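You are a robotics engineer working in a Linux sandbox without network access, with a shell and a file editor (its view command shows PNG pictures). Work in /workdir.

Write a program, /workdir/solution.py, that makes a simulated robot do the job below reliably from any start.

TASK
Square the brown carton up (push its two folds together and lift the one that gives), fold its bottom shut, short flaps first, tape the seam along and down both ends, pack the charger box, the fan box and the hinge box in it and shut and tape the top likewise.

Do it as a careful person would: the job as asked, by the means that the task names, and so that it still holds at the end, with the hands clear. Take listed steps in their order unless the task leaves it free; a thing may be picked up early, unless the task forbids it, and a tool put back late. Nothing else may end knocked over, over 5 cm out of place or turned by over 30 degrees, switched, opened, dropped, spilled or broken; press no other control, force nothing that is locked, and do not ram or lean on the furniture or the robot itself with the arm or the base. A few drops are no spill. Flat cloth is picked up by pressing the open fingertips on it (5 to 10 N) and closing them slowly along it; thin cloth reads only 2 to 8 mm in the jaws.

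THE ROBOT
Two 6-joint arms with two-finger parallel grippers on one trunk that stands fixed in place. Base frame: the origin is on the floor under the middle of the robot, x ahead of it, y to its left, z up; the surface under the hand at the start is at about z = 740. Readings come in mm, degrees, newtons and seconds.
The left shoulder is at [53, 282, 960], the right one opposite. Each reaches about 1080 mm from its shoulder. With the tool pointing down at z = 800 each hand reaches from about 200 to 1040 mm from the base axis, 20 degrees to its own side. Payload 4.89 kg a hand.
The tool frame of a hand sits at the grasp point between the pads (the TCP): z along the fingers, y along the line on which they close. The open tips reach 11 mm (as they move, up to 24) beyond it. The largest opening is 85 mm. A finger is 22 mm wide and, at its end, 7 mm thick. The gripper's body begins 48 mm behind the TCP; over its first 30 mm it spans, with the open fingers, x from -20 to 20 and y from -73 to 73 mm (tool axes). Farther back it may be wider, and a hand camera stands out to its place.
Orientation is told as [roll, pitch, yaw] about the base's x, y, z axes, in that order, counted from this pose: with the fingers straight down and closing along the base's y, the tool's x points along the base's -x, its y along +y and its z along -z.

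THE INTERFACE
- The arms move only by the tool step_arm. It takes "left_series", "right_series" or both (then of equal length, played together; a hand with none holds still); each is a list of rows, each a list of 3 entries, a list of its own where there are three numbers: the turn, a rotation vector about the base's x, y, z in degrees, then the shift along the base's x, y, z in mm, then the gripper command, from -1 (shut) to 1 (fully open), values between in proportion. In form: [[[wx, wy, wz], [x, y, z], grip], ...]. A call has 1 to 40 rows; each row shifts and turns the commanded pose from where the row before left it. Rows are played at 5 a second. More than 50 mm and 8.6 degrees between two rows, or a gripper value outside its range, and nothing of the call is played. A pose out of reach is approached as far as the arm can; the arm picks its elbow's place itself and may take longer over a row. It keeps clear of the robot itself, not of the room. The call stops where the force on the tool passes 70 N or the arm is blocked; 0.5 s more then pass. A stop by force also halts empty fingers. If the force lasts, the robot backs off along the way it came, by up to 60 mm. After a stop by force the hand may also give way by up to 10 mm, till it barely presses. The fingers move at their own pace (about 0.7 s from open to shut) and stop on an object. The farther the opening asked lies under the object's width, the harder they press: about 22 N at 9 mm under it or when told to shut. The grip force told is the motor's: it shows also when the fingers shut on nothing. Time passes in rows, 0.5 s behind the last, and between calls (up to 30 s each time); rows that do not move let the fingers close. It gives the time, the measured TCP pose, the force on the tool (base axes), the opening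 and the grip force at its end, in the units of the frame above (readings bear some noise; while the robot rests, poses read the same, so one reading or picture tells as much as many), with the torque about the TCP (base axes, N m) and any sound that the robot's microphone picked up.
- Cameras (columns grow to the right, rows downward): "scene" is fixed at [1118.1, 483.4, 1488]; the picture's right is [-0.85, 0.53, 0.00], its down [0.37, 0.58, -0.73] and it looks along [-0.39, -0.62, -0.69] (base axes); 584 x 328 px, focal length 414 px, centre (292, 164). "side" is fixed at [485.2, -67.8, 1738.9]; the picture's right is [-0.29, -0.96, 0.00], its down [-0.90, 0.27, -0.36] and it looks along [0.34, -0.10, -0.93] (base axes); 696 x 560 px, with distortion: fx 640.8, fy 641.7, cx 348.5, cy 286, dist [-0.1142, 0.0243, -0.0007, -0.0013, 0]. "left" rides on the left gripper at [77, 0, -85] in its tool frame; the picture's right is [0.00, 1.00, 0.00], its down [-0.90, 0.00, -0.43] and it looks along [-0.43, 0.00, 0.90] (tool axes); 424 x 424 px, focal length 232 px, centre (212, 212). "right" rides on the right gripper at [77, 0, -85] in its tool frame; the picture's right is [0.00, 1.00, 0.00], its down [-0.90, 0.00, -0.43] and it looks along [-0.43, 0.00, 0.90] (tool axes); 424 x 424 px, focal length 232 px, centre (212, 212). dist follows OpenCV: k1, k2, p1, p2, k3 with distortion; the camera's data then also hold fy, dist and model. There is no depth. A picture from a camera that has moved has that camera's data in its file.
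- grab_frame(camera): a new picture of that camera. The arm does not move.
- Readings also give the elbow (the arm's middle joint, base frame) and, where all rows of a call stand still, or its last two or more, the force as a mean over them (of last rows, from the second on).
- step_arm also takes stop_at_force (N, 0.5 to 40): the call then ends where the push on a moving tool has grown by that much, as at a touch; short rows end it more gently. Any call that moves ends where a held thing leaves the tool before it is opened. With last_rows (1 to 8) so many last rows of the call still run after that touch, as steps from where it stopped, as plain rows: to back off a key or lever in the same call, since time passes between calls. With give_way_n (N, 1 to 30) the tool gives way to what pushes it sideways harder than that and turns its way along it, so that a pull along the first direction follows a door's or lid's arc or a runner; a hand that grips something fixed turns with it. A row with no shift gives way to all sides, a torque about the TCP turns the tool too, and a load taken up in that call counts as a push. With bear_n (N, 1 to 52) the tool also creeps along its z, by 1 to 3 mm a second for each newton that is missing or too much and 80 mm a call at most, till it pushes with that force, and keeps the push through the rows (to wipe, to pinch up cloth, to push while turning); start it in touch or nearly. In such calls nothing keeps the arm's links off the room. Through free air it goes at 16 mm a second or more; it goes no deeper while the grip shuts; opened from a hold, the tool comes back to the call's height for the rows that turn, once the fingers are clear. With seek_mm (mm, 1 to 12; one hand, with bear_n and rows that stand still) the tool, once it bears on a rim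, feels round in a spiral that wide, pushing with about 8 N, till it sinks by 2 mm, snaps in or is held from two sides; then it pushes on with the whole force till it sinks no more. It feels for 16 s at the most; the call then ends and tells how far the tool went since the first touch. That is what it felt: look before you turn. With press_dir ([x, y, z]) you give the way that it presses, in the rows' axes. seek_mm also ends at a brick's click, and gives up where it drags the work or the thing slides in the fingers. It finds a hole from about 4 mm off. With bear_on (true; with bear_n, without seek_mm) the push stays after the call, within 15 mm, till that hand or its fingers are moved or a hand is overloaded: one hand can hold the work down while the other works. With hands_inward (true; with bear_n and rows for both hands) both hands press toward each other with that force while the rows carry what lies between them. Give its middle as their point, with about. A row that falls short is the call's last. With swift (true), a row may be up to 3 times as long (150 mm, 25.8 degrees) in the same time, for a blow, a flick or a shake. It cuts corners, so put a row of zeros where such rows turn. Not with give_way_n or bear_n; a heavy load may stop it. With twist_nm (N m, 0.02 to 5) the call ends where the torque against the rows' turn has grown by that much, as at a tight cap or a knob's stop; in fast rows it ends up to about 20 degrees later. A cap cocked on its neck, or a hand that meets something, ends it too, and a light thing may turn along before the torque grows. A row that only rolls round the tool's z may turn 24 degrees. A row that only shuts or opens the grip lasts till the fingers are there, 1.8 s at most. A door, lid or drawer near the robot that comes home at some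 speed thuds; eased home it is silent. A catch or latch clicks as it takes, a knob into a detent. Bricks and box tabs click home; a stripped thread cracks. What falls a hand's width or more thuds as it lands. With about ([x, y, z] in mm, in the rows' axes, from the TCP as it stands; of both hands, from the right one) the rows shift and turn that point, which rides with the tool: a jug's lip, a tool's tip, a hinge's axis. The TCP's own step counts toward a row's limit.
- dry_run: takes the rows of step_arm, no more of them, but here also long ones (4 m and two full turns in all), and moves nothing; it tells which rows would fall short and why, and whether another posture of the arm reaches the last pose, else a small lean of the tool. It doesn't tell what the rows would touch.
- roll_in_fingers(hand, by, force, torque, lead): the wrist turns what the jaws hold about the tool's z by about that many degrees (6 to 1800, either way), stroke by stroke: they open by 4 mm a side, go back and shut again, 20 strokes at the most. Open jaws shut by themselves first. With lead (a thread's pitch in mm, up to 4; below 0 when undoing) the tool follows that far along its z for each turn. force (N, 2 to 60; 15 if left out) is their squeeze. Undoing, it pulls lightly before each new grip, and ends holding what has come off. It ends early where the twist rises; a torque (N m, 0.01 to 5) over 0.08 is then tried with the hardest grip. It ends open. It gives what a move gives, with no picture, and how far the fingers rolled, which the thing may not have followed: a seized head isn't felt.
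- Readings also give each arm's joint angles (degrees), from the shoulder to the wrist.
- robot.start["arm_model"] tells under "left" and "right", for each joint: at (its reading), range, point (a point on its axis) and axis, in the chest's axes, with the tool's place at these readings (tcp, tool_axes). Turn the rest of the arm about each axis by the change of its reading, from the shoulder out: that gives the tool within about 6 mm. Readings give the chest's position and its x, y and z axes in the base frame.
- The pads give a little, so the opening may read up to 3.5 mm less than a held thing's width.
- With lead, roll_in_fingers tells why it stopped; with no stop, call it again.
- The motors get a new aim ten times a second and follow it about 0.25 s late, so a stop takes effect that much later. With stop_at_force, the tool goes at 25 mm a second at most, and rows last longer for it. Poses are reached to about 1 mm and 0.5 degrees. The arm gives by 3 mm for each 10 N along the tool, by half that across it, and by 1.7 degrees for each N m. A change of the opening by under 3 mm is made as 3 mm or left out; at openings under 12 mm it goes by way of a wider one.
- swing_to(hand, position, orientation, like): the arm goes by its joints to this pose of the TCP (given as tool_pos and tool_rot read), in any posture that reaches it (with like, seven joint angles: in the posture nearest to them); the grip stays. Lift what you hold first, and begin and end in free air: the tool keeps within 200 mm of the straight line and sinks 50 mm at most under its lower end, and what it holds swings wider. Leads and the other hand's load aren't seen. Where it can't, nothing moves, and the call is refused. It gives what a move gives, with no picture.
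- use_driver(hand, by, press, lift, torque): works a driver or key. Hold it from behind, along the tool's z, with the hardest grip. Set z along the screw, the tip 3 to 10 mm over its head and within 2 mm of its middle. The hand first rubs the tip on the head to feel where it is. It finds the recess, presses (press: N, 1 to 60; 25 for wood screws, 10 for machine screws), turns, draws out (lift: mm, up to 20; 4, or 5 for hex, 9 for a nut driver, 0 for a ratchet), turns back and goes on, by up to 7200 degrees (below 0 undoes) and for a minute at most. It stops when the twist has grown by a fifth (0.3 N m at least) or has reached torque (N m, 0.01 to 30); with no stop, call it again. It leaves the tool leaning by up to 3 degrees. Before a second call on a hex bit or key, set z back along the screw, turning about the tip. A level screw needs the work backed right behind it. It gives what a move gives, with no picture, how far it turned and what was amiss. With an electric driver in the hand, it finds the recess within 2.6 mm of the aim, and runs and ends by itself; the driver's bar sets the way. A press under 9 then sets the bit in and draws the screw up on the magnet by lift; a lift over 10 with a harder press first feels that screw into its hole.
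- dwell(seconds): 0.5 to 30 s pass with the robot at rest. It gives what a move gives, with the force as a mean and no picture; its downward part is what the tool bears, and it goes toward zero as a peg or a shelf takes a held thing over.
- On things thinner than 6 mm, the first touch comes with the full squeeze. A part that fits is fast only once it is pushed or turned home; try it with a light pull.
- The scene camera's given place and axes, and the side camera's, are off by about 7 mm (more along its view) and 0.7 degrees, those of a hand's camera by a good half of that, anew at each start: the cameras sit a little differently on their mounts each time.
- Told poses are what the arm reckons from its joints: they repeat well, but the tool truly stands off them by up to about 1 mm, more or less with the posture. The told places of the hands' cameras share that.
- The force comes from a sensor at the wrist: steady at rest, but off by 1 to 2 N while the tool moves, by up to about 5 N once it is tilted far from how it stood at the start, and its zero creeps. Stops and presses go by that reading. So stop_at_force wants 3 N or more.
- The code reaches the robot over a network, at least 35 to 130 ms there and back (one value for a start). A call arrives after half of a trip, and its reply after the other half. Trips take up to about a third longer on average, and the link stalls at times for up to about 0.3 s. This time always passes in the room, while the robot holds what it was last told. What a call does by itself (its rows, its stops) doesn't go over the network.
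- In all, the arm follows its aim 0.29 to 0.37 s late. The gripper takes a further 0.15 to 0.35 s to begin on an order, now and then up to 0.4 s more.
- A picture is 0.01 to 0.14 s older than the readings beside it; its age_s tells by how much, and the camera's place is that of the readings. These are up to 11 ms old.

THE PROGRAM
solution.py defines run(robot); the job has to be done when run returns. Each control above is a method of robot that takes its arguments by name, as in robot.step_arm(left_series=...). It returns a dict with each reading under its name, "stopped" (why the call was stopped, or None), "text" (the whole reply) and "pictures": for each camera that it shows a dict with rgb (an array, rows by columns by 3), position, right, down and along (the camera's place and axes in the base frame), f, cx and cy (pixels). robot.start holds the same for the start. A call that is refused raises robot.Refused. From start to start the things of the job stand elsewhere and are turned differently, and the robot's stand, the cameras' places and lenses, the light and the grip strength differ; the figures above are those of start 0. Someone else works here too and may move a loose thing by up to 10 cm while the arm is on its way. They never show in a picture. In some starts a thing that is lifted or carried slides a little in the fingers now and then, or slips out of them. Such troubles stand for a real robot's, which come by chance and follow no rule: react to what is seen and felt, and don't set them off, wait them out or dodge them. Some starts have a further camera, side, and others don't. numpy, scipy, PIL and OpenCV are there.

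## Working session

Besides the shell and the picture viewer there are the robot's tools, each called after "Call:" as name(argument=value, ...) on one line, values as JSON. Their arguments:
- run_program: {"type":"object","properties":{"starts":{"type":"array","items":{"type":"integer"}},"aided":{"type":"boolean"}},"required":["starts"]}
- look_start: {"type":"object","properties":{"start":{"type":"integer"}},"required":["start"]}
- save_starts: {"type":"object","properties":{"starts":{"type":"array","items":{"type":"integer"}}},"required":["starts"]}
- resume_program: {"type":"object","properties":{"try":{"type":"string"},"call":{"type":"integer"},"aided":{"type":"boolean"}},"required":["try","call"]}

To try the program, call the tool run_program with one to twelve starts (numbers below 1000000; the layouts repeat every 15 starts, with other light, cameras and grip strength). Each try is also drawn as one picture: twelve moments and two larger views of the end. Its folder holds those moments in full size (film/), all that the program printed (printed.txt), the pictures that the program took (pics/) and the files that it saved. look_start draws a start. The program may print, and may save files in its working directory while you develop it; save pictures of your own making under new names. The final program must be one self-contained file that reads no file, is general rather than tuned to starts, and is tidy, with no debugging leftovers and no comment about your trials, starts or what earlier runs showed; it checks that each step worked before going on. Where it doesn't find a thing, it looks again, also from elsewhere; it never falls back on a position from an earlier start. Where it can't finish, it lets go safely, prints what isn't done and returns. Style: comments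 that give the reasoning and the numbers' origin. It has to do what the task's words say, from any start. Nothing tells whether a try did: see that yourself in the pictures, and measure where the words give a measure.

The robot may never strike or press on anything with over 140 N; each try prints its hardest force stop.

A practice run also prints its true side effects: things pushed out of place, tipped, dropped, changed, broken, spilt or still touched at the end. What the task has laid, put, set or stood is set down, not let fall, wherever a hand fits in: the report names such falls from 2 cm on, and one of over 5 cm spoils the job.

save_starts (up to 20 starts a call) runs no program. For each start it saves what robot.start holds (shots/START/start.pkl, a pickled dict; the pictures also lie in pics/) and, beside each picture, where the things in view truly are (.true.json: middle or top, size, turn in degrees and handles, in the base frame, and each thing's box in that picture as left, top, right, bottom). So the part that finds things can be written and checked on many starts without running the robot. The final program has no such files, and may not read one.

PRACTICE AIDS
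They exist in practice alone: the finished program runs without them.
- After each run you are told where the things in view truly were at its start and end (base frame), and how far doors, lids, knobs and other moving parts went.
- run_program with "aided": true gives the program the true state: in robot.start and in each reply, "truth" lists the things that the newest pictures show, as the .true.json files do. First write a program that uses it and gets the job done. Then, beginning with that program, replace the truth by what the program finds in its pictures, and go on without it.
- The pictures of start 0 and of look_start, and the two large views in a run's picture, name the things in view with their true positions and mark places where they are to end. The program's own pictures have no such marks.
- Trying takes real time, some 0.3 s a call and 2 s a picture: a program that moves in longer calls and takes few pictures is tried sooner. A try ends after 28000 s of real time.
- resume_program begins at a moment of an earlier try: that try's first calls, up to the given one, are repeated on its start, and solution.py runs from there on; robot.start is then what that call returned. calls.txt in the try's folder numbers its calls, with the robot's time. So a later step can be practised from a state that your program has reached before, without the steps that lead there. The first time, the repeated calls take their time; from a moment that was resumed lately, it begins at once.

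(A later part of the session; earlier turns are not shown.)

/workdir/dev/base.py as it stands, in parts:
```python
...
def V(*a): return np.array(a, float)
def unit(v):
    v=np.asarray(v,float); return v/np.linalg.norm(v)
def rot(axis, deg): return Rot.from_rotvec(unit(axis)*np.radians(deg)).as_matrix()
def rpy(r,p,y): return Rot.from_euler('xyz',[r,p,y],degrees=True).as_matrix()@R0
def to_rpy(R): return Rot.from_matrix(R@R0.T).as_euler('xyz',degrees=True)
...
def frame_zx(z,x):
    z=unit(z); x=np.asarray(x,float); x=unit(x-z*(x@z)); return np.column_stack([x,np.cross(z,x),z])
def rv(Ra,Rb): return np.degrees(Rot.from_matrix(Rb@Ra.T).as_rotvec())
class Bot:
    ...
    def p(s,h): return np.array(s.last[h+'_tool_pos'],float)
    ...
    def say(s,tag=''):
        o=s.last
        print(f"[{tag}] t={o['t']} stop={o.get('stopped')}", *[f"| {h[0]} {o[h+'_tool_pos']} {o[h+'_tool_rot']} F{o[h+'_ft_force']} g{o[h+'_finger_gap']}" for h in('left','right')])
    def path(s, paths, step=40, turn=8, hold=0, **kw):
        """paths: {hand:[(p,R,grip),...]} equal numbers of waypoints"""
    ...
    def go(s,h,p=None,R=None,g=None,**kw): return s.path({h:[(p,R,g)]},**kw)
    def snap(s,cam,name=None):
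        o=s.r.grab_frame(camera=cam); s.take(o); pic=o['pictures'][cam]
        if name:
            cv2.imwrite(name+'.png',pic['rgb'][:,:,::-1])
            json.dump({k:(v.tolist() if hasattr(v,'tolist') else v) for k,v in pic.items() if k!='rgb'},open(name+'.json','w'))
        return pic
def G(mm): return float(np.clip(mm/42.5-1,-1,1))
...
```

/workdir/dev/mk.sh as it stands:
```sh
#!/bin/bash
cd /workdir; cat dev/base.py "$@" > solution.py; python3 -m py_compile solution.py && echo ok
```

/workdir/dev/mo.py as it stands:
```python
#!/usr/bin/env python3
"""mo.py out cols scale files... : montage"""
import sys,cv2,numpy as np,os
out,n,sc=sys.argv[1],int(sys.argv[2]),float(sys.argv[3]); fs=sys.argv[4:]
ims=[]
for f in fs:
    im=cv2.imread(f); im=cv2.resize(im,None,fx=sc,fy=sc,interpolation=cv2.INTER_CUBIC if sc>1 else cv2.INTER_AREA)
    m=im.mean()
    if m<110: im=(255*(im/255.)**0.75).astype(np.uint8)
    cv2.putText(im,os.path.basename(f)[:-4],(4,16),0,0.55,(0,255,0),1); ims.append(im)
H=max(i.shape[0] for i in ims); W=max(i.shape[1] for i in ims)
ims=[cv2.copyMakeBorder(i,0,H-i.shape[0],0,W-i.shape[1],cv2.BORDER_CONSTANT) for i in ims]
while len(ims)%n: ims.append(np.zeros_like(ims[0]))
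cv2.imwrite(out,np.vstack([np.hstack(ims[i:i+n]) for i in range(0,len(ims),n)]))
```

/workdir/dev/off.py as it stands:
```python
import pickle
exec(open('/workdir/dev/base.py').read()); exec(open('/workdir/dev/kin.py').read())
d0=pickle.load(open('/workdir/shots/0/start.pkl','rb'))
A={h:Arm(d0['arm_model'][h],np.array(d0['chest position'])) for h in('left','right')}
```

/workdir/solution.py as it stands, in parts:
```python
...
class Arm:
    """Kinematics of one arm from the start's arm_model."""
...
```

Call:
run_program(starts=[0], aided=true)

```text
start 0: the program ran to its end; ended at 38 s after 33 calls; force stops 1, the hardest at 73 N; side effects: none; picture: runs/005_start0/film.png
truly, at the start (base frame, mm): brown carton middle [795.0, -165.0, 742.0], turned -90.0 degrees; charger box middle [682.0, 46.0, 758.0], turned 109.0 degrees; brown carton inside top [750.0, -165.0, 818.0], turned -90.0 degrees; fan box middle [1026.0, 4.0, 752.0], turned 82.0 degrees; hinge box middle [956.0, 53.0, 753.0], turned -87.0 degrees; brown carton back bottom flap middle [706.0, -315.0, 751.0], turned to 0.0 degrees (shut 90.0, open 0.0); brown carton back wall middle [795.0, -315.0, 751.0], turned to 178.0 degrees (shut 90.0, open 0.0); brown carton front bottom flap middle [706.0, -165.0, 742.0], turned to 0.0 degrees (shut 90.0, open 0.0); green plug middle [836.0, 160.0, 746.0], turned 1.0 degrees; brown carton left bottom flap middle [710.0, -130.0, 748.0], turned to 0.0 degrees (shut 90.0, open 0.0); white plug middle [866.0, 184.0, 746.0], turned 1.0 degrees; brown carton back top flap middle [884.0, -315.0, 751.0], turned to 0.0 degrees (shut 90.0, open 0.0); brown carton left wall middle [795.0, -130.0, 748.0], turned to 2.0 degrees (shut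 90.0, open 0.0); red plug middle [894.0, 152.0, 747.0], turned 179.0 degrees; yellow plug middle [926.0, 184.0, 746.0], turned 1.0 degrees; brown carton front top flap middle [884.0, -165.0, 742.0], turned to 0.0 degrees (shut 90.0, open 0.0)
truly, at the end (base frame, mm): brown carton middle [799.0, -126.0, 742.0], turned -90.0 degrees; charger box middle [682.0, 46.0, 758.0], turned 109.0 degrees; brown carton inside top [754.0, -126.0, 818.0], turned -90.0 degrees; fan box middle [1026.0, 4.0, 752.0], turned 82.0 degrees; hinge box middle [956.0, 53.0, 753.0], turned -87.0 degrees; brown carton left wall middle [799.0, -85.0, 772.0], turned to 20.7 degrees (shut 90.0, open 0.0); brown carton left top flap middle [884.0, -86.0, 772.0], turned to -0.0 degrees (shut 90.0, open 0.0); brown carton left bottom flap middle [714.0, -85.0, 772.0], turned to -0.0 degrees (shut 90.0, open 0.0); brown carton right wall middle [798.0, -307.0, 768.0], turned to 20.7 degrees (shut 90.0, open 0.0); brown carton front top flap middle [888.0, -127.0, 742.0], turned to 0.0 degrees (shut 90.0, open 0.0); brown carton back wall middle [798.0, -266.0, 799.0], turned to 159.3 degrees (shut 90.0, open 0.0); brown carton front bottom flap middle [710.0, -125.0, 742.0], turned to 0.1 degrees (shut 90.0, open 0.0); brown carton right top flap middle [883.0, -307.0, 768.0], turned to -0.1 degrees (shut 90.0, open 0.0); brown carton right bottom flap middle [713.0, -306.0, 768.0], turned to -0.1 degrees (shut 90.0, open 0.0); brown carton back top flap middle [887.0, -267.0, 799.0], turned to 0.0 degrees (shut 90.0, open 0.0); brown carton back bottom flap middle [709.0, -266.0, 799.0], turned to 0.0 degrees (shut 90.0, open 0.0)
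truly, parts that move: brown carton back bottom flap turns from 90 (shut) to 0 (open) degrees: 0 at the start, 0 to 0 on the way, 0 at the end; brown carton back wall turns from 90 (shut) to 0 (open) degrees: 178 at the start, 109.4 to 178 on the way, 159.3 at the end; brown carton front bottom flap turns from 90 (shut) to 0 (open) degrees: 0 at the start, 0 to 0.1 on the way, 0.1 at the end; brown carton left bottom flap turns from 90 (shut) to 0 (open) degrees: 0 at the start, 0 to 0 on the way, -0 at the end; brown carton back top flap turns from 90 (shut) to 0 (open) degrees: 0 at the start, 0 to 0 on the way, 0 at the end; brown carton left wall turns from 90 (shut) to 0 (open) degrees: 2 at the start, 2 to 70.6 on the way, 20.7 at the end; brown carton front top flap turns from 90 (shut) to 0 (open) degrees: 0 at the start, 0 to 0.1 on the way, 0 at the end; brown carton right bottom flap turns from 90 (shut) to 0 (open) degrees: -0 at the start, -0.1 to -0 on the way, -0.1 at the end
stop=None | l [670.4, 255.8, 1038.5] [0.0, 0.0, 0.0] F[0.6, -0.8, -0.6] g85.2 | r [909.3, -594.6, 901.2] [-0.1, 8.8, 3.8] F[-0.8, 0.1, 0.2] g85.2
[1] t=7.6 stop=None | l [670.3, 256.0, 1038.6] [0.0, 0.0, 0.0] F[-0.1, -0.6, -0.5] g85.2 | r [959.2, -575.9, 818.9] [-31.4, 7.2, 0.7] F[0.7, -1.0, 1.2] g85.2
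  <pre> t=15.9 c[795.0, -165.0, 742.0] yaw-90.0 tilt0 kbf=0 ktf=0 kw=178 fbf=0 ftf=0 lbf=0 ltf=0 lw=2  | FL [0.3, -0.9, -0.6] FR [-4.1, 2.1, 13.0] 
[] t=15.9 stop=None | l [795.4, -39.9, 767.7] [-9.7, -0.1, -0.1] F[0.3, -0.9, -0.6] g0.0 | r [796.2, -452.9, 771.6] [29.4, -0.4, 0.0] F[-4.1, 2.1, 13.0] g0.0
  <370> t=17.7 c[796.0, -161.0, 742.0] yaw-90.0 tilt0 kbf=0 ktf=0 kw=178 fbf=0 ftf=0 lbf=0 ltf=0 lw=2  | FL [0.5, -0.5, -1.0] FR [-3.2, -0.9, 8.4] 
  <360> t=19.0 c[797.0, -155.0, 742.0] yaw-91.0 tilt0 kbf=0 ktf=0 kw=178 fbf=0 ftf=0 lbf=0 ltf=0 lw=2  | FL [0.1, 7.3, -0.9] FR [-2.0, -7.7, 0.3] 
  <350> t=20.6 c[798.0, -148.0, 743.0] yaw-91.0 tilt0 kbf=0 ktf=0 kw=178 fbf=-0 ftf=-0 lbf=0 ltf=0 lw=2  | FL [0.7, 22.0, -1.7] FR [-2.9, -21.7, 0.3] 
  <15> t=21.9 c[798.0, -144.0, 742.0] yaw-91.0 tilt0 kbf=-0 ktf=-0 kw=167 fbf=0 ftf=0 lbf=-0 ltf=-0 lw=13 rtf=-0  | FL [-0.2, 30.4, -2.5] FR [-3.6, -31.7, 5.1] 
  <30> t=23.3 c[797.0, -135.0, 742.0] yaw-91.0 tilt0 kbf=-0 ktf=-0 kw=156 fbf=0 ftf=0 lbf=-0 ltf=0 lw=24 rtf=-0  | FL [-1.1, 17.1, 14.0] FR [-3.4, -22.5, 5.9] 
  <45> t=24.6 c[798.0, -135.0, 742.0] yaw-91.0 tilt0 kbf=-0 ktf=-0 kw=143 fbf=0 ftf=0 lbf=-0 ltf=0 lw=37 rtf=-0  | FL [-3.5, 22.8, 19.9] FR [-0.7, -19.3, 7.9] 
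  <60> t=26.0 c[798.0, -138.0, 742.0] yaw-91.0 tilt0 kbf=-0 ktf=-0 kw=129 fbf=0 ftf=0 lbf=-0 ltf=0 lw=51 rtf=-0  | FL [-4.8, 26.6, 26.8] FR [-4.6, -20.2, 12.5] 
  <75> t=27.6 c[798.0, -139.0, 742.0] yaw-91.0 tilt0 kbf=-0 ktf=-0 kw=116 fbf=0 ftf=0 lbf=-0 ltf=0 lw=64 rtf=-0  | FL [-7.4, 40.7, 31.4] FR [-5.9, -24.7, 25.2] 
  <90> t=29.3 c[798.0, -140.0, 743.0] yaw-91.0 tilt1 kbf=-0 ktf=-0 kw=109 fbf=0 ftf=0 lbf=-0 ltf=0 lw=71 rtf=-0  | FL [0.5, 1.9, -2.0] FR [-4.9, -0.9, 1.6] stopped in row 4 (right hand): the force on the tool passed its limit at 73 N (the readings are from after the stop); the commanded pose is now the measured one
  <back> t=32.4 c[799.0, -126.0, 742.0] yaw-90.0 tilt0 kbf=0 ktf=0 kw=159 fbf=0 ftf=0 lbf=-0 ltf=-0 lw=21 rtf=-0  | FL [0.2, -0.9, -1.5] FR [-5.2, 2.1, 0.7] 
  <later> t=32.4 c[799.0, -126.0, 742.0] yaw-90.0 tilt0 kbf=0 ktf=0 kw=159 fbf=0 ftf=0 lbf=-0 ltf=-0 lw=21 rbf=-0 rtf=-0  | FL [0.2, -0.9, -1.5] FR [-5.2, 2.1, 0.7]
```

```bash
cd /workdir; r=runs/005_start0; dev/mo.py tmp/a.png 3 1.0 $r/s{15,30,60,75,90,b}_scene.png; python3 -c "
import cv2,numpy as np
a=[cv2.resize((255*(cv2.imread('$r/g%d.png'%i)/255.)**0.6).astype('uint8')[100:300,110:310],None,fx=4,fy=4,interpolation=cv2.INTER_CUBIC) for i in (0,1)]
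cv2.imwrite('tmp/b.png',np.hstack(a))"
```

```text
(no output)
```

View /workdir/tmp/a.png

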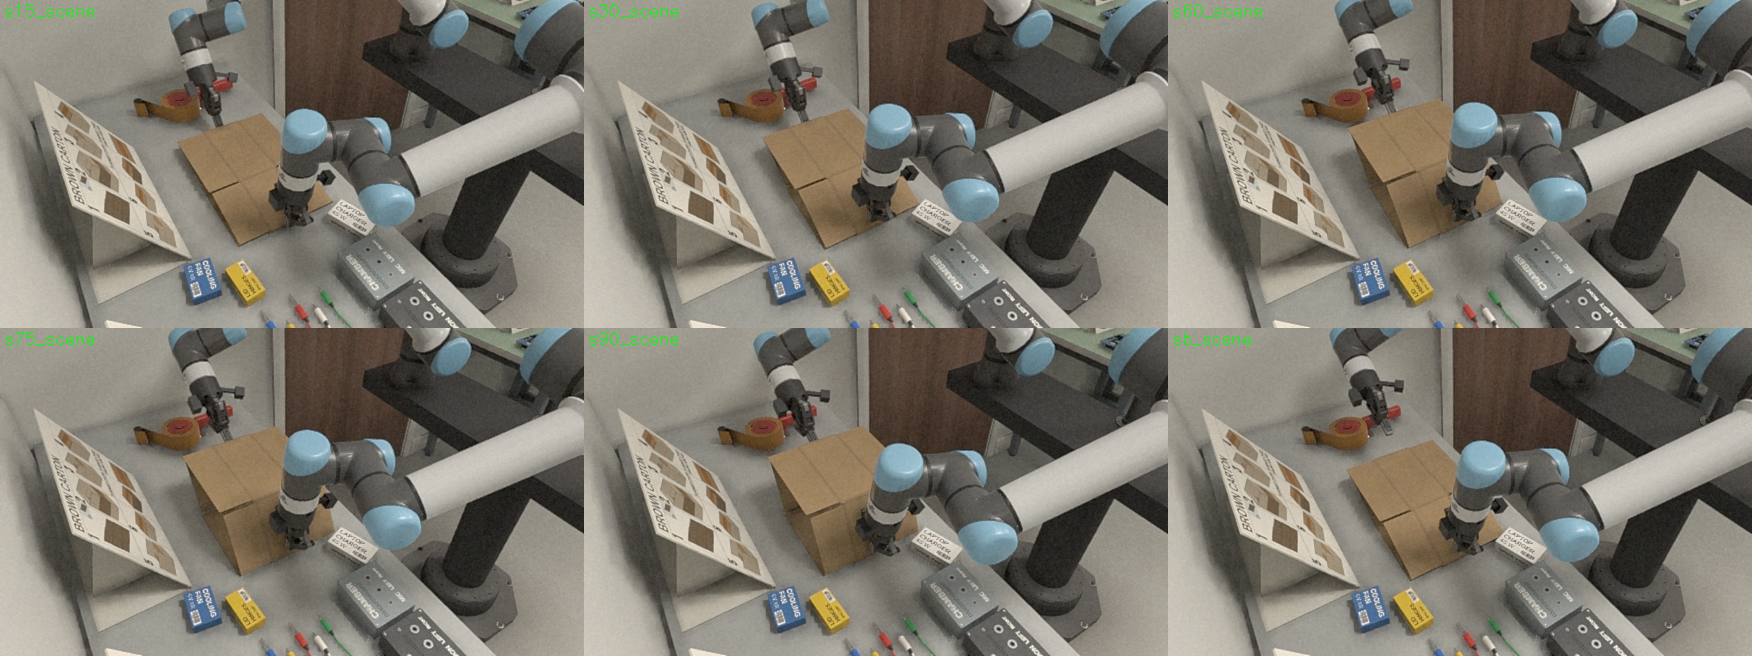

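View /workdir/tmp/b.png

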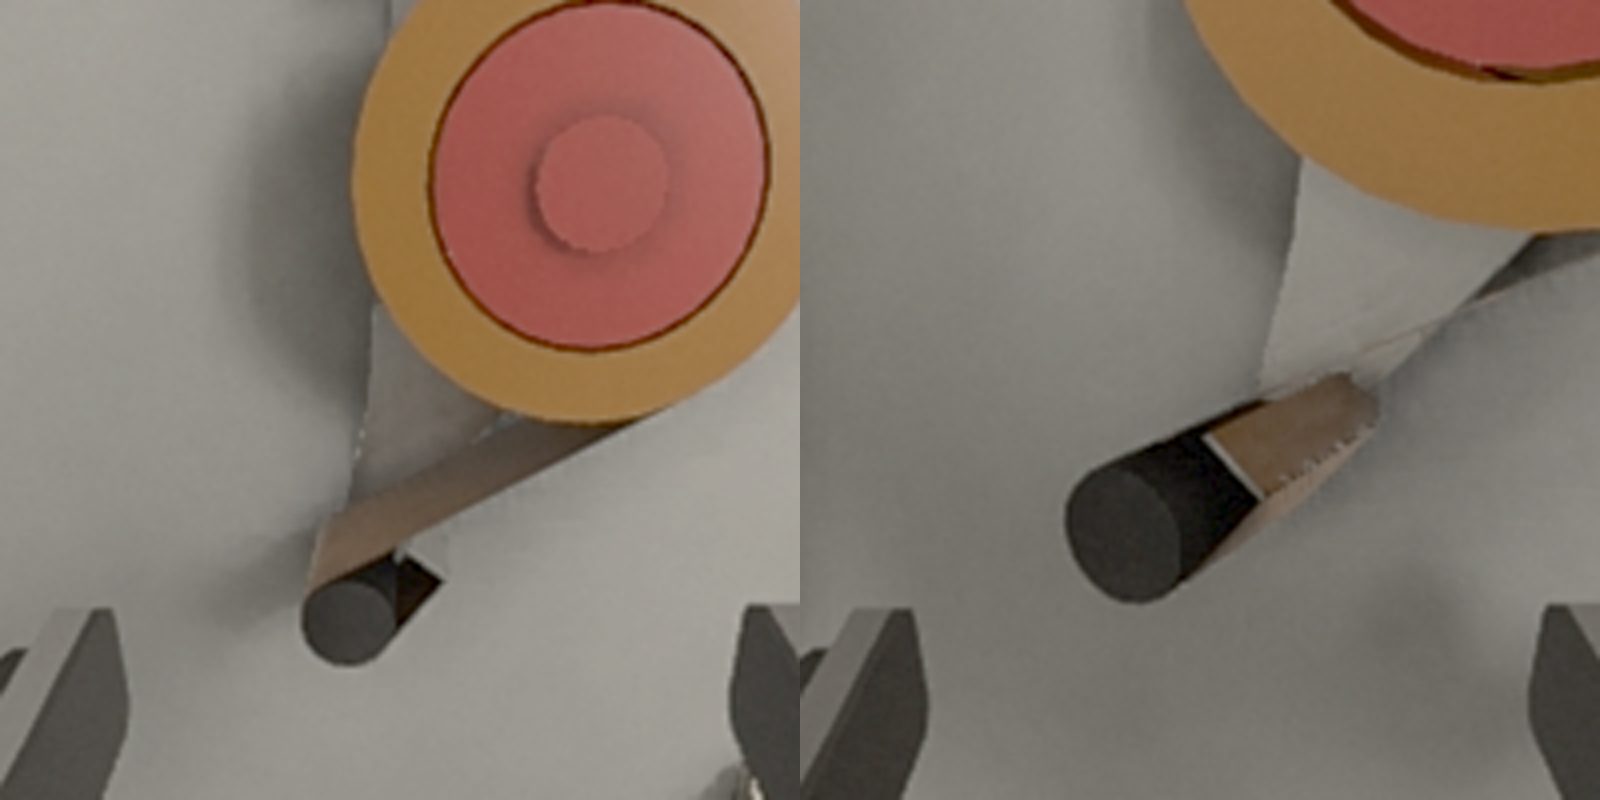

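```bash
cd /workdir
cat >> dev/base.py <<'EOF'
def gun(b,tag='',cams=('right',),name=None):
    b.truth.pop('red tape gun',None)
    for c in cams: b.snap(c,None if name is None else name+'_'+c)
    T=b.truth.get('red tape gun'); s=''
    if T:
        R=b.R('right'); p=b.p('right'); hd=V(*T['handles'][0]); c=V(*T['centre'])
        s=f"hd(tool){R.T@(hd-p)} c(tool){R.T@(c-p)} yaw{T['yaw']} tilt{T['tilt']} z{T['foot_top_z']}"
    o=b.last
    print(f"  <{tag}> t={o['t']}",s,'| p',o['right_tool_pos'],'F',o['right_ft_force'],'M',o['right_torque'],'gap',o['right_finger_gap'],o['right_grasp_force'],o.get('stopped') or '', *[l for l in o['text'].split('\n') if 'sound' in l or 'hear' in l])
EOF
cat > dev/e4.py <<'EOF'
def run(robot):
    b=Bot(robot); Z=V(0,0,1)
    for g in (1,G(40),-1):
        b.go('right',V(680,-480,790),rpy(0,0,0),g,hold=3)
        o=b.go('right',V(680,-480,740),step=2,stop_at_force=4); print('touch',g,o['right_tool_pos'],o['right_ft_force'],o['stopped'])
    b.go('right',V(700,-560,980),rpy(0,0,0),1); b.snap('right')
    T=b.truth['red tape gun']
    g=V(*T['centre']); yaw=T['yaw']; u=rot((0,0,1),yaw)@V(1,0,0); w=np.cross(Z,u); hd=V(*T['handles'][0])
    b.go('right',None,rpy(0,0,95)); b.go('right',None,rpy(0,0,180)); b.say(); print(b.last['right_joint angles'])
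    R=frame_zx(u-Z,Z); p=hd-u*28
    b.go('right',p-R[:,2]*70,R,G(50)); b.go('right',p,R,step=20); b.say('at'); print(b.last['right_joint angles'])
    b.go('right',g=-1,hold=4); gun(b,'grip',name='a0')
    nose=p+u*270
    for a in (20,40,60,80):
        A_=np.radians(a); q=nose-u*270*np.cos(A_)+Z*270*np.sin(A_)-u*a*1.2
        b.go('right',q,rot(w,a*45/80)@R,step=15); gun(b,a,name=f'a{a}')
    b.go('right',b.p('right')+Z*60,hold=3); gun(b,'hang',cams=('right','scene'),name='b0')
    R=b.R('right')
    b.go('right',None,rot(w,-20)@R,hold=3); gun(b,'-20'); b.go('right',None,R,hold=3); gun(b,'back')
    b.go('right',V(780,-330,1080),rpy(0,0,90),hold=3); gun(b,'over',cams=('right','scene'),name='b1')
EOF
dev/mk.sh dev/e4.py
```

```text
ok
```

Call:
run_program(starts=[0], aided=true)

```text
start 0: the program ran to its end; ended at 42 s after 32 calls; force stops 0; side effects: none; picture: runs/006_start0/film.png
truly, at the start (base frame, mm): brown carton middle [795.0, -165.0, 742.0], turned -90.0 degrees; charger box middle [682.0, 46.0, 758.0], turned 109.0 degrees; brown carton inside top [750.0, -165.0, 818.0], turned -90.0 degrees; fan box middle [1026.0, 4.0, 752.0], turned 82.0 degrees; hinge box middle [956.0, 53.0, 753.0], turned -87.0 degrees; brown carton back bottom flap middle [706.0, -315.0, 751.0], turned to 0.0 degrees (shut 90.0, open 0.0); brown carton back wall middle [795.0, -315.0, 751.0], turned to 178.0 degrees (shut 90.0, open 0.0); brown carton front bottom flap middle [706.0, -165.0, 742.0], turned to 0.0 degrees (shut 90.0, open 0.0); green plug middle [836.0, 160.0, 746.0], turned 1.0 degrees; brown carton left bottom flap middle [710.0, -130.0, 748.0], turned to 0.0 degrees (shut 90.0, open 0.0); white plug middle [866.0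, 184.0, 746.0], turned 1.0 degrees; brown carton back top flap middle [884.0, -315.0, 751.0], turned to 0.0 degrees (shut 90.0, open 0.0); brown carton left wall middle [795.0, -130.0, 748.0], turned to 2.0 degrees (shut 90.0, open 0.0); red plug middle [894.0, 152.0, 747.0], turned 179.0 degrees; yellow plug middle [926.0, 184.0, 746.0], turned 1.0 degrees; brown carton front top flap middle [884.0, -165.0, 742.0], turned to 0.0 degrees (shut 90.0, open 0.0)
truly, at the end (base frame, mm): brown carton middle [795.0, -165.0, 742.0], turned -90.0 degrees; charger box middle [682.0, 46.0, 758.0], turned 109.0 degrees; brown carton inside top [750.0, -165.0, 818.0], turned -90.0 degrees; fan box middle [1026.0, 4.0, 752.0], turned 82.0 degrees; hinge box middle [956.0, 53.0, 753.0], turned -87.0 degrees; brown carton back wall middle [795.0, -315.0, 751.0], turned to 178.0 degrees (shut 90.0, open 0.0); brown carton back bottom flap middle [706.0, -315.0, 751.0], turned to 0.0 degrees (shut 90.0, open 0.0); brown carton back top flap middle [884.0, -315.0, 751.0], turned to 0.0 degrees (shut 90.0, open 0.0); green plug middle [836.0, 160.0, 746.0], turned 1.0 degrees; white plug middle [866.0, 184.0, 746.0], turned 1.0 degrees; red plug middle [894.0, 152.0, 747.0], turned 179.0 degrees; brown carton front bottom flap middle [706.0, -165.0, 742.0], turned to 0.0 degrees (shut 90.0, open 0.0); brown carton left wall middle [795.0, -130.0, 748.0], turned to 2.0 degrees (shut 90.0, open 0.0); brown carton front top flap middle [884.0, -165.0, 742.0], turned to 0.0 degrees (shut 90.0, open 0.0); brown carton left bottom flap middle [710.0, -130.0, 748.0], turned to 0.0 degrees (shut 90.0, open 0.0); red tape gun middle [809.0, -573.0, 769.0], turned 5.0 degrees
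truly, parts that move: brown carton back bottom flap turns from 90 (shut) to 0 (open) degrees: 0 at the start, 0 to 0 on the way, 0 at the end; brown carton back wall turns from 90 (shut) to 0 (open) degrees: 178 at the start, 178 to 178 on the way, 178 at the end; brown carton front bottom flap turns from 90 (shut) to 0 (open) degrees: 0 at the start, 0 to 0 on the way, 0 at the end; brown carton left bottom flap turns from 90 (shut) to 0 (open) degrees: 0 at the start, 0 to 0 on the way, 0 at the end; brown carton back top flap turns from 90 (shut) to 0 (open) degrees: 0 at the start, 0 to 0 on the way, 0 at the end; brown carton left wall turns from 90 (shut) to 0 (open) degrees: 2 at the start, 2 to 2 on the way, 2 at the end; brown carton front top flap turns from 90 (shut) to 0 (open) degrees: 0 at the start, 0 to 0 on the way, 0 at the end; brown carton right bottom flap turns from 90 (shut) to 0 (open) degrees: -0 at the start, -0 to -0 on the way, -0 at the end
ool got
touch -0.05882352941176472 [680.4, -480.4, 762.3] [-0.9, -0.4, 1.6] stopped in row 17 (right hand): the force on the tool changed by as much as was asked; the commanded pose now lies on the row's line, as far along as the tool got
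touch -1 [679.8, -479.5, 763.8] [-0.3, -0.9, 1.4] stopped in row 16 (right hand): the force on the tool changed by as much as was asked; the commanded pose now lies on the row's line, as far along as the tool got
[] t=26.0 stop=None | l [670.3, 255.8, 1038.5] [0.0, 0.0, 0.0] F[0.5, -1.0, -0.7] g85.2 | r [700.7, -559.1, 979.6] [0.0, 0.0, 151.4] F[-0.3, 0.4, 1.6] g84.8
[-24.0, 23.7, 0.0, 85.2, 109.0, 90.0, -175.4]
[at] t=28.4 stop=None | l [670.3, 255.9, 1038.5] [0.0, 0.0, 0.0] F[0.7, -1.2, -0.4] g85.2 | r [700.1, -557.7, 973.7] [0.1, 1.5, 151.3] F[-1.0, -0.3, 1.2] g50.0
[-23.9, 23.2, 0.0, 87.3, 112.0, 90.2, -175.2]
  <grip> t=30.7 hd(tool)[ 28.8  26.9 205.6] c(tool)[ 97.5 -39.2 207.3] yaw5.0 tilt0 z[740.0, 798.0] | p [700.1, -557.7, 973.7] F [-0.8, -0.6, 0.8] M [0.1, -0.13, 0.01] gap 0.0 15.4 
  <20> t=31.6 hd(tool)[ 29.   26.9 203.3] c(tool)[ 97.7 -39.2 205. ] yaw5.0 tilt0 z[740.0, 798.0] | p [700.0, -557.6, 971.4] F [-0.8, 0.0, 0.5] M [0.0, -0.11, 0.01] gap 0.0 15.6 
  <40> t=32.5 hd(tool)[ 26.3  26.3 203.7] c(tool)[ 94.9 -39.8 205.9] yaw5.0 tilt0 z[740.0, 798.0] | p [700.7, -558.3, 971.6] F [-1.0, -0.1, 0.7] M [0.03, -0.14, 0.01] gap 0.0 15.5 
  <60> t=33.5 hd(tool)[ 26.3  27.8 203.8] c(tool)[ 94.9 -38.4 206. ] yaw5.0 tilt0 z[740.0, 798.0] | p [701.4, -557.0, 971.7] F [-1.3, -0.2, 0.9] M [0.04, -0.19, 0.01] gap 0.0 15.9 
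  <80> t=34.4 hd(tool)[ 23.3  30.  205. ] c(tool)[ 92.5 -35.6 207.2] yaw5.0 tilt0 z[740.0, 798.0] | p [704.7, -556.6, 973.0] F [-0.6, -0.9, 0.4] M [0.14, -0.07, 0.01] gap 0.0 15.4 
  <hang> t=36.1 hd(tool)[ 20.7  27.7 265.3] c(tool)[ 89.9 -37.8 267.3] yaw5.0 tilt0 z[740.0, 798.0] | p [704.2, -556.5, 1033.0] F [-0.9, -1.0, 0.4] M [0.15, -0.11, 0.01] gap 0.0 15.7 
  <-20> t=37.4 hd(tool)[-17.7  55.2 261.9] c(tool)[ 48.5 -11.  280.1] yaw5.0 tilt0 z[740.0, 798.0] | p [705.9, -555.1, 1033.5] F [-0.8, -0.5, 0.7] M [0.09, -0.11, 0.03] gap 0.0 15.2 
  <back> t=39.1 hd(tool)[ 19.3  30.3 265.6] c(tool)[ 88.7 -35.1 268. ] yaw5.0 tilt0 z[740.0, 798.0] | p [705.1, -554.7, 1033.2] F [-0.5, -0.2, 0.6] M [0.03, -0.06, 0.01] gap 0.0 15.8 
  <over> t=42.0 hd(tool)[269.5  62.4 310. ] c(tool)[244.5 -29.6 309.6] yaw5.0 tilt0 z[740.0, 798.0] | p [781.0, -329.6, 1079.6] F [-0.3, -0.2, 0.7] M [0.03, -0.04, 0.01] gap 0.0 16.0
```

```bash
cd /workdir; cp dev/kin.py dev/kin_num.py; cat > dev/kin.py <<'EOF'
MIR=np.diag([1.0,-1.0,1.0])
QLO=V(-170,-95,2,-66,-170,-175); QHI=V(170,112,164,273,170,175)
def fk(h,q,links=False):
    q1,q2,q3,q4,q5,q6=np.radians(q); Z=V(0,0,1)
    e=V(np.cos(q1),np.sin(q1),0); n=np.cross(Z,e); d=lambda a: e*np.sin(a)+Z*np.cos(a)
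    S=V(60,-420,960); E=S+425*d(q2); W1=E+392*d(q2+q3); a5=d(q2+q3-q4+np.pi/2)
    W2=W1+134*n; W=W2+100*a5; m=np.cross(n,a5)
    z=m*np.sin(q5)+n*np.cos(q5); y0=np.cross(a5,z); x0=-a5
    x=x0*np.cos(q6)+y0*np.sin(q6); y=np.cross(z,x); R=np.column_stack([x,y,z]); p=W+242*z
    L=[S+138*n,E+138*n,E,W1,W2,W,p]
    if h=='left': p=MIR@p; R=MIR@R@MIR; L=[MIR@l for l in L]
    return (p,R,L) if links else (p,R)
def ik(h,p,R,flip=1):
    if h=='left': p=MIR@p; R=MIR@R@MIR
    Z=V(0,0,1); z=R[:,2]; W=p-242*z-V(60,-420,960); r=np.hypot(W[0],W[1])
    if r<135: return None
    q1=np.arctan2(W[1],W[0])-np.arcsin(134/r); e=V(np.cos(q1),np.sin(q1),0); n=np.cross(Z,e)
    a5=flip*unit(np.cross(z,n)); q5=np.arctan2(z@np.cross(n,a5),z@n)
    W1=W-100*a5; a,c=W1@e,W1[2]; k=(a*a+c*c-425**2-392**2)/(2*425*392)
    if abs(k)>1: return None
    q3=np.arccos(k); q2=np.arctan2(a,c)-np.arctan2(392*np.sin(q3),425+392*k)
    q4=q2+q3+np.pi/2-np.arctan2(a5@e,a5[2]); q6=np.arctan2(R[:,0]@np.cross(a5,z),-R[:,0]@a5)
    q=np.degrees([q1,q2,q3,q4,q5,q6]); q[3]=(q[3]+76)%360-76
    return q if np.all(q>=QLO) and np.all(q<=QHI) else None
def joints(b,h): return np.delete(np.array(b.last[h+'_joint angles'],float),2)
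def jpath(b,h,p,R,g=None,n=None):
    """waypoints: TCP on the straight line, the turn as the joints would make it"""
    q0=joints(b,h); q1=ik(h,p,R)
    if q1 is None: raise ValueError(f'unreachable {h} {p} {to_rpy(R)}')
    p0=b.p(h); n=n or int(max(1,np.ceil(np.abs(q1-q0).max()/6.5),np.ceil(np.linalg.norm(p-p0)/42)))
    return [(p0+(p-p0)*k/n,fk(h,q0+(q1-q0)*k/n)[1],g) for k in range(1,n+1)]
def jgo(b,h,p,R,g=None,**kw): return b.path({h:jpath(b,h,p,R,g)},step=48,turn=8.4,**kw)
EOF
cat > dev/off.py <<'EOF'
import pickle
exec(open('/workdir/dev/base.py').read()); exec(open('/workdir/dev/kin.py').read())
EOF
cat > tmp/k.py <<'EOF'
exec(open('/workdir/dev/off.py').read()); exec(open('/workdir/dev/kin_num.py').read())
d0=pickle.load(open('/workdir/shots/0/start.pkl','rb'))
A={h:Arm(d0['arm_model'][h],np.array(d0['chest position'])) for h in('left','right')}
for h in A:
  for q in ([-22.1,31.6,73.2,104.6,89.9,-22.2],[20,10,100,160,90,0],[20,10,100,160,50,0],[20,10,100,160,50,70]):
    p,R=A[h].fk(q)[:2]; p2,R2=fk(h,q); print(h,p-p2,rv(R,R2),ik(h,p,R))
EOF
python3 tmp/k.py
```

```text
left [ 0.   0.  -0.1] [-0.  0. -0.] [-22.1  31.6  73.2 104.6  89.9 -22.2]
left [ 0.1 -0.  -0.2] [ 0.  0. -0.] [ 20.  10. 100. 160.  90.   0.]
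left [ 0.1 -0.  -0.1] [ 0.  0. -0.] [ 20.  10. 100. 160.  50.   0.]
left [ 0.1 -0.  -0.1] [ 0.  0. -0.] [ 20.  10. 100. 160.  50.  70.]
right [-0.   0.1 -0.1] [-0. -0. -0.] [-22.1  31.6  73.2 104.6  89.9 -22.2]
right [-0.   0.  -0.1] [-0. -0. -0.] [ 20.  10. 100. 160.  90.  -0.]
right [-0.1  0.  -0.1] [-0. -0. -0.] [ 20.  10. 100. 160.  50.   0.]
right [-0.1  0.1 -0.1] [-0. -0. -0.] [ 20.  10. 100. 160.  50.  70.]
```

```bash
cd /workdir
cat > dev/e4.py <<'EOF'
def run(robot):
    b=Bot(robot); Z=V(0,0,1)
    b.go('right',V(700,-560,980),rpy(0,0,0),1); b.snap('right')
    T=b.truth['red tape gun']
    g=V(*T['centre']); yaw=T['yaw']; u=rot((0,0,1),yaw)@V(1,0,0); w=np.cross(Z,u); hd=V(*T['handles'][0])
    R=frame_zx(u-Z,Z); p=hd-u*28
    jgo(b,'right',p-R[:,2]*70+Z*50,R,G(50)); b.go('right',p-R[:,2]*70); b.go('right',p,R,step=20); b.say('at'); print(b.last['right_joint angles'])
    b.go('right',g=-1,hold=4); gun(b,'grip',name='a0')
    nose=p+u*270
    for a in (20,40,60,80):
        A_=np.radians(a); q=nose-u*270*np.cos(A_)+Z*270*np.sin(A_)-u*a*1.2
        b.go('right',q,rot(w,a*45/80)@R,step=15); gun(b,a,name=f'a{a}')
    b.go('right',b.p('right')+Z*60,hold=3); gun(b,'hang',cams=('right','scene'),name='b0')
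    R=b.R('right')
    b.go('right',None,rot(w,-20)@R,hold=3); gun(b,'-20'); b.go('right',None,R,hold=3); gun(b,'back')
    jgo(b,'right',V(780,-330,1080),rpy(0,0,90),hold=3); gun(b,'over',cams=('right','scene'),name='b1')
EOF
dev/mk.sh dev/kin.py dev/e4.py
```

```text
ok
```

Call:
run_program(starts=[0], aided=true)

```text
start 0: the program ran to its end; ended at 36 s after 26 calls; force stops 0; side effects: tape gun is still touched; picture: runs/007_start0/film.png
truly, at the start (base frame, mm): brown carton middle [795.0, -165.0, 742.0], turned -90.0 degrees; charger box middle [682.0, 46.0, 758.0], turned 109.0 degrees; brown carton inside top [750.0, -165.0, 818.0], turned -90.0 degrees; fan box middle [1026.0, 4.0, 752.0], turned 82.0 degrees; hinge box middle [956.0, 53.0, 753.0], turned -87.0 degrees; brown carton back bottom flap middle [706.0, -315.0, 751.0], turned to 0.0 degrees (shut 90.0, open 0.0); brown carton back wall middle [795.0, -315.0, 751.0], turned to 178.0 degrees (shut 90.0, open 0.0); brown carton front bottom flap middle [706.0, -165.0, 742.0], turned to 0.0 degrees (shut 90.0, open 0.0); green plug middle [836.0, 160.0, 746.0], turned 1.0 degrees; brown carton left bottom flap middle [710.0, -130.0, 748.0], turned to 0.0 degrees (shut 90.0, open 0.0); white plug middle [866.0, 184.0, 746.0], turned 1.0 degrees; brown carton back top flap middle [884.0, -315.0, 751.0], turned to 0.0 degrees (shut 90.0, open 0.0); brown carton left wall middle [795.0, -130.0, 748.0], turned to 2.0 degrees (shut 90.0, open 0.0); red plug middle [894.0, 152.0, 747.0], turned 179.0 degrees; yellow plug middle [926.0, 184.0, 746.0], turned 1.0 degrees; brown carton front top flap middle [884.0, -165.0, 742.0], turned to 0.0 degrees (shut 90.0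, open 0.0)
truly, at the end (base frame, mm): brown carton middle [795.0, -165.0, 742.0], turned -90.0 degrees; charger box middle [682.0, 46.0, 758.0], turned 109.0 degrees; brown carton inside top [750.0, -165.0, 818.0], turned -90.0 degrees; fan box middle [1026.0, 4.0, 752.0], turned 82.0 degrees; hinge box middle [956.0, 53.0, 753.0], turned -87.0 degrees; red tape gun middle [796.0, -312.0, 955.0], turned 91.0 degrees; brown carton back wall middle [795.0, -315.0, 751.0], turned to 178.0 degrees (shut 90.0, open 0.0); brown carton back bottom flap middle [706.0, -315.0, 751.0], turned to 0.0 degrees (shut 90.0, open 0.0); brown carton back top flap middle [884.0, -315.0, 751.0], turned to 0.0 degrees (shut 90.0, open 0.0); green plug middle [836.0, 160.0, 746.0], turned 1.0 degrees; white plug middle [866.0, 184.0, 746.0], turned 1.0 degrees; red plug middle [894.0, 152.0, 747.0], turned 179.0 degrees; brown carton front bottom flap middle [706.0, -165.0, 742.0], turned to 0.0 degrees (shut 90.0, open 0.0); brown carton left wall middle [795.0, -130.0, 748.0], turned to 2.0 degrees (shut 90.0, open 0.0); brown carton front top flap middle [884.0, -165.0, 742.0], turned to 0.0 degrees (shut 90.0, open 0.0); brown carton left bottom flap middle [710.0, -130.0, 748.0], turned to 0.0 degrees (shut 90.0, open 0.0)
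truly, parts that move: brown carton back bottom flap turns from 90 (shut) to 0 (open) degrees: 0 at the start, 0 to 0 on the way, 0 at the end; brown carton back wall turns from 90 (shut) to 0 (open) degrees: 178 at the start, 178 to 178 on the way, 178 at the end; brown carton front bottom flap turns from 90 (shut) to 0 (open) degrees: 0 at the start, 0 to 0 on the way, 0 at the end; brown carton left bottom flap turns from 90 (shut) to 0 (open) degrees: 0 at the start, 0 to 0 on the way, 0 at the end; brown carton back top flap turns from 90 (shut) to 0 (open) degrees: 0 at the start, 0 to 0 on the way, 0 at the end; brown carton left wall turns from 90 (shut) to 0 (open) degrees: 2 at the start, 2 to 2 on the way, 2 at the end; brown carton front top flap turns from 90 (shut) to 0 (open) degrees: 0 at the start, 0 to 0 on the way, 0 at the end; brown carton right bottom flap turns from 90 (shut) to 0 (open) degrees: -0 at the start, -0 to -0 on the way, -0 at the end
[at] t=10.7 stop=None | l [670.3, 255.9, 1038.6] [0.0, 0.0, 0.0] F[0.2, -0.9, -0.3] g85.2 | r [689.4, -600.9, 768.7] [0.0, 45.2, -175.3] F[-1.2, -0.8, 1.2] g50.0
[-38.7, 45.1, 0.0, 120.5, 201.8, 60.8, 146.3]
  <grip> t=13.0 hd(tool)[19.6  0.4 19.6] c(tool)[ 85.8 -17.8  86.2] yaw5.0 tilt0 z[740.0, 798.0] | p [689.3, -600.9, 768.9] F [-1.0, -0.8, 1.1] M [0.15, -0.11, 0.23] gap 22.0 21.3 
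  <20> t=15.1 hd(tool)[19.9  0.3 22.2] c(tool)[ 72.9 -16.   99.4] yaw5.0 tilt21 z[736.0, 903.0] | p [681.2, -601.3, 861.5] F [-0.5, -0.5, -1.6] M [-0.02, 0.11, 0.12] gap 22.0 21.6 
  <40> t=17.1 hd(tool)[20.3  0.  23.2] c(tool)[ 69.4 -16.3 102.2] yaw5.0 tilt35 z[762.0, 987.0] | p [703.5, -598.4, 942.6] F [-1.3, -0.9, -4.0] M [0.01, 0.36, 0.06] gap 22.0 21.6 
  <60> t=19.1 hd(tool)[19.6 -0.  23.9] c(tool)[ 69.3 -16.5 103.5] yaw5.0 tilt46 z[784.0, 1047.0] | p [752.1, -595.1, 1002.5] F [-0.1, -0.2, -3.1] M [-0.09, 0.42, 0.01] gap 22.0 22.0 
  <80> t=20.8 hd(tool)[19.6 -0.1 23.8] c(tool)[ 69.1 -17.1 102.8] yaw4.0 tilt58 z[786.0, 1078.0] | p [815.5, -589.7, 1034.8] F [-0.8, -0.5, -3.9] M [-0.04, 0.2, -0.01] gap 22.0 21.7 
  <hang> t=22.5 hd(tool)[18.9  0.1 23.7] c(tool)[ 69.2 -16.1 103.2] yaw4.0 tilt58 z[845.0, 1138.0] | p [816.4, -589.4, 1094.9] F [-0.5, 0.3, -4.1] M [-0.15, 0.26, 0.0] gap 22.0 21.4 
  <-20> t=24.5 hd(tool)[ 8.4  0.9 36.3] c(tool)[-35.6 -16.1 119.4] yaw-173.0 tilt99 z[814.0, 1128.0] | p [816.0, -589.8, 1095.4] F [-0.6, -0.2, -3.1] M [-0.03, -0.04, 0.04] gap 22.0 21.5 
  <back> t=26.5 hd(tool)[ 9.7  0.4 36.2] c(tool)[-26.3 -16.1 123.5] yaw-173.0 tilt113 z[819.0, 1126.0] | p [816.6, -589.2, 1095.3] F [0.1, -1.1, -3.3] M [0.1, -0.12, 0.0] gap 22.0 21.7 
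  <over> t=36.1 hd(tool)[11.7 -0.4 36.9] c(tool)[-19.4 -17.3 124.9] yaw91.0 tilt109 z[800.0, 1110.0] | p [778.5, -331.2, 1079.9] F [-0.6, 0.1, -3.1] M [-0.12, -0.01, 0.01] gap 22.0 22.0
```

```bash
cd /workdir; r=runs/007_start0; dev/mo.py tmp/a.png 4 1.0 $r/{a0,a40,b0,b1}_right.png $r/{b0,b1}_scene.png $r/film/0[78]*.png; cat $r/calls.txt | tail -12
```

```text
15 20.9 s grab_frame
16 22.5 s step_arm
17 22.6 s grab_frame
18 22.6 s grab_frame
19 24.5 s step_arm
20 24.6 s grab_frame
21 26.5 s step_arm
22 26.6 s grab_frame
23 35.3 s step_arm
24 36.1 s step_arm
25 36.2 s grab_frame
26 36.2 s grab_frame
```

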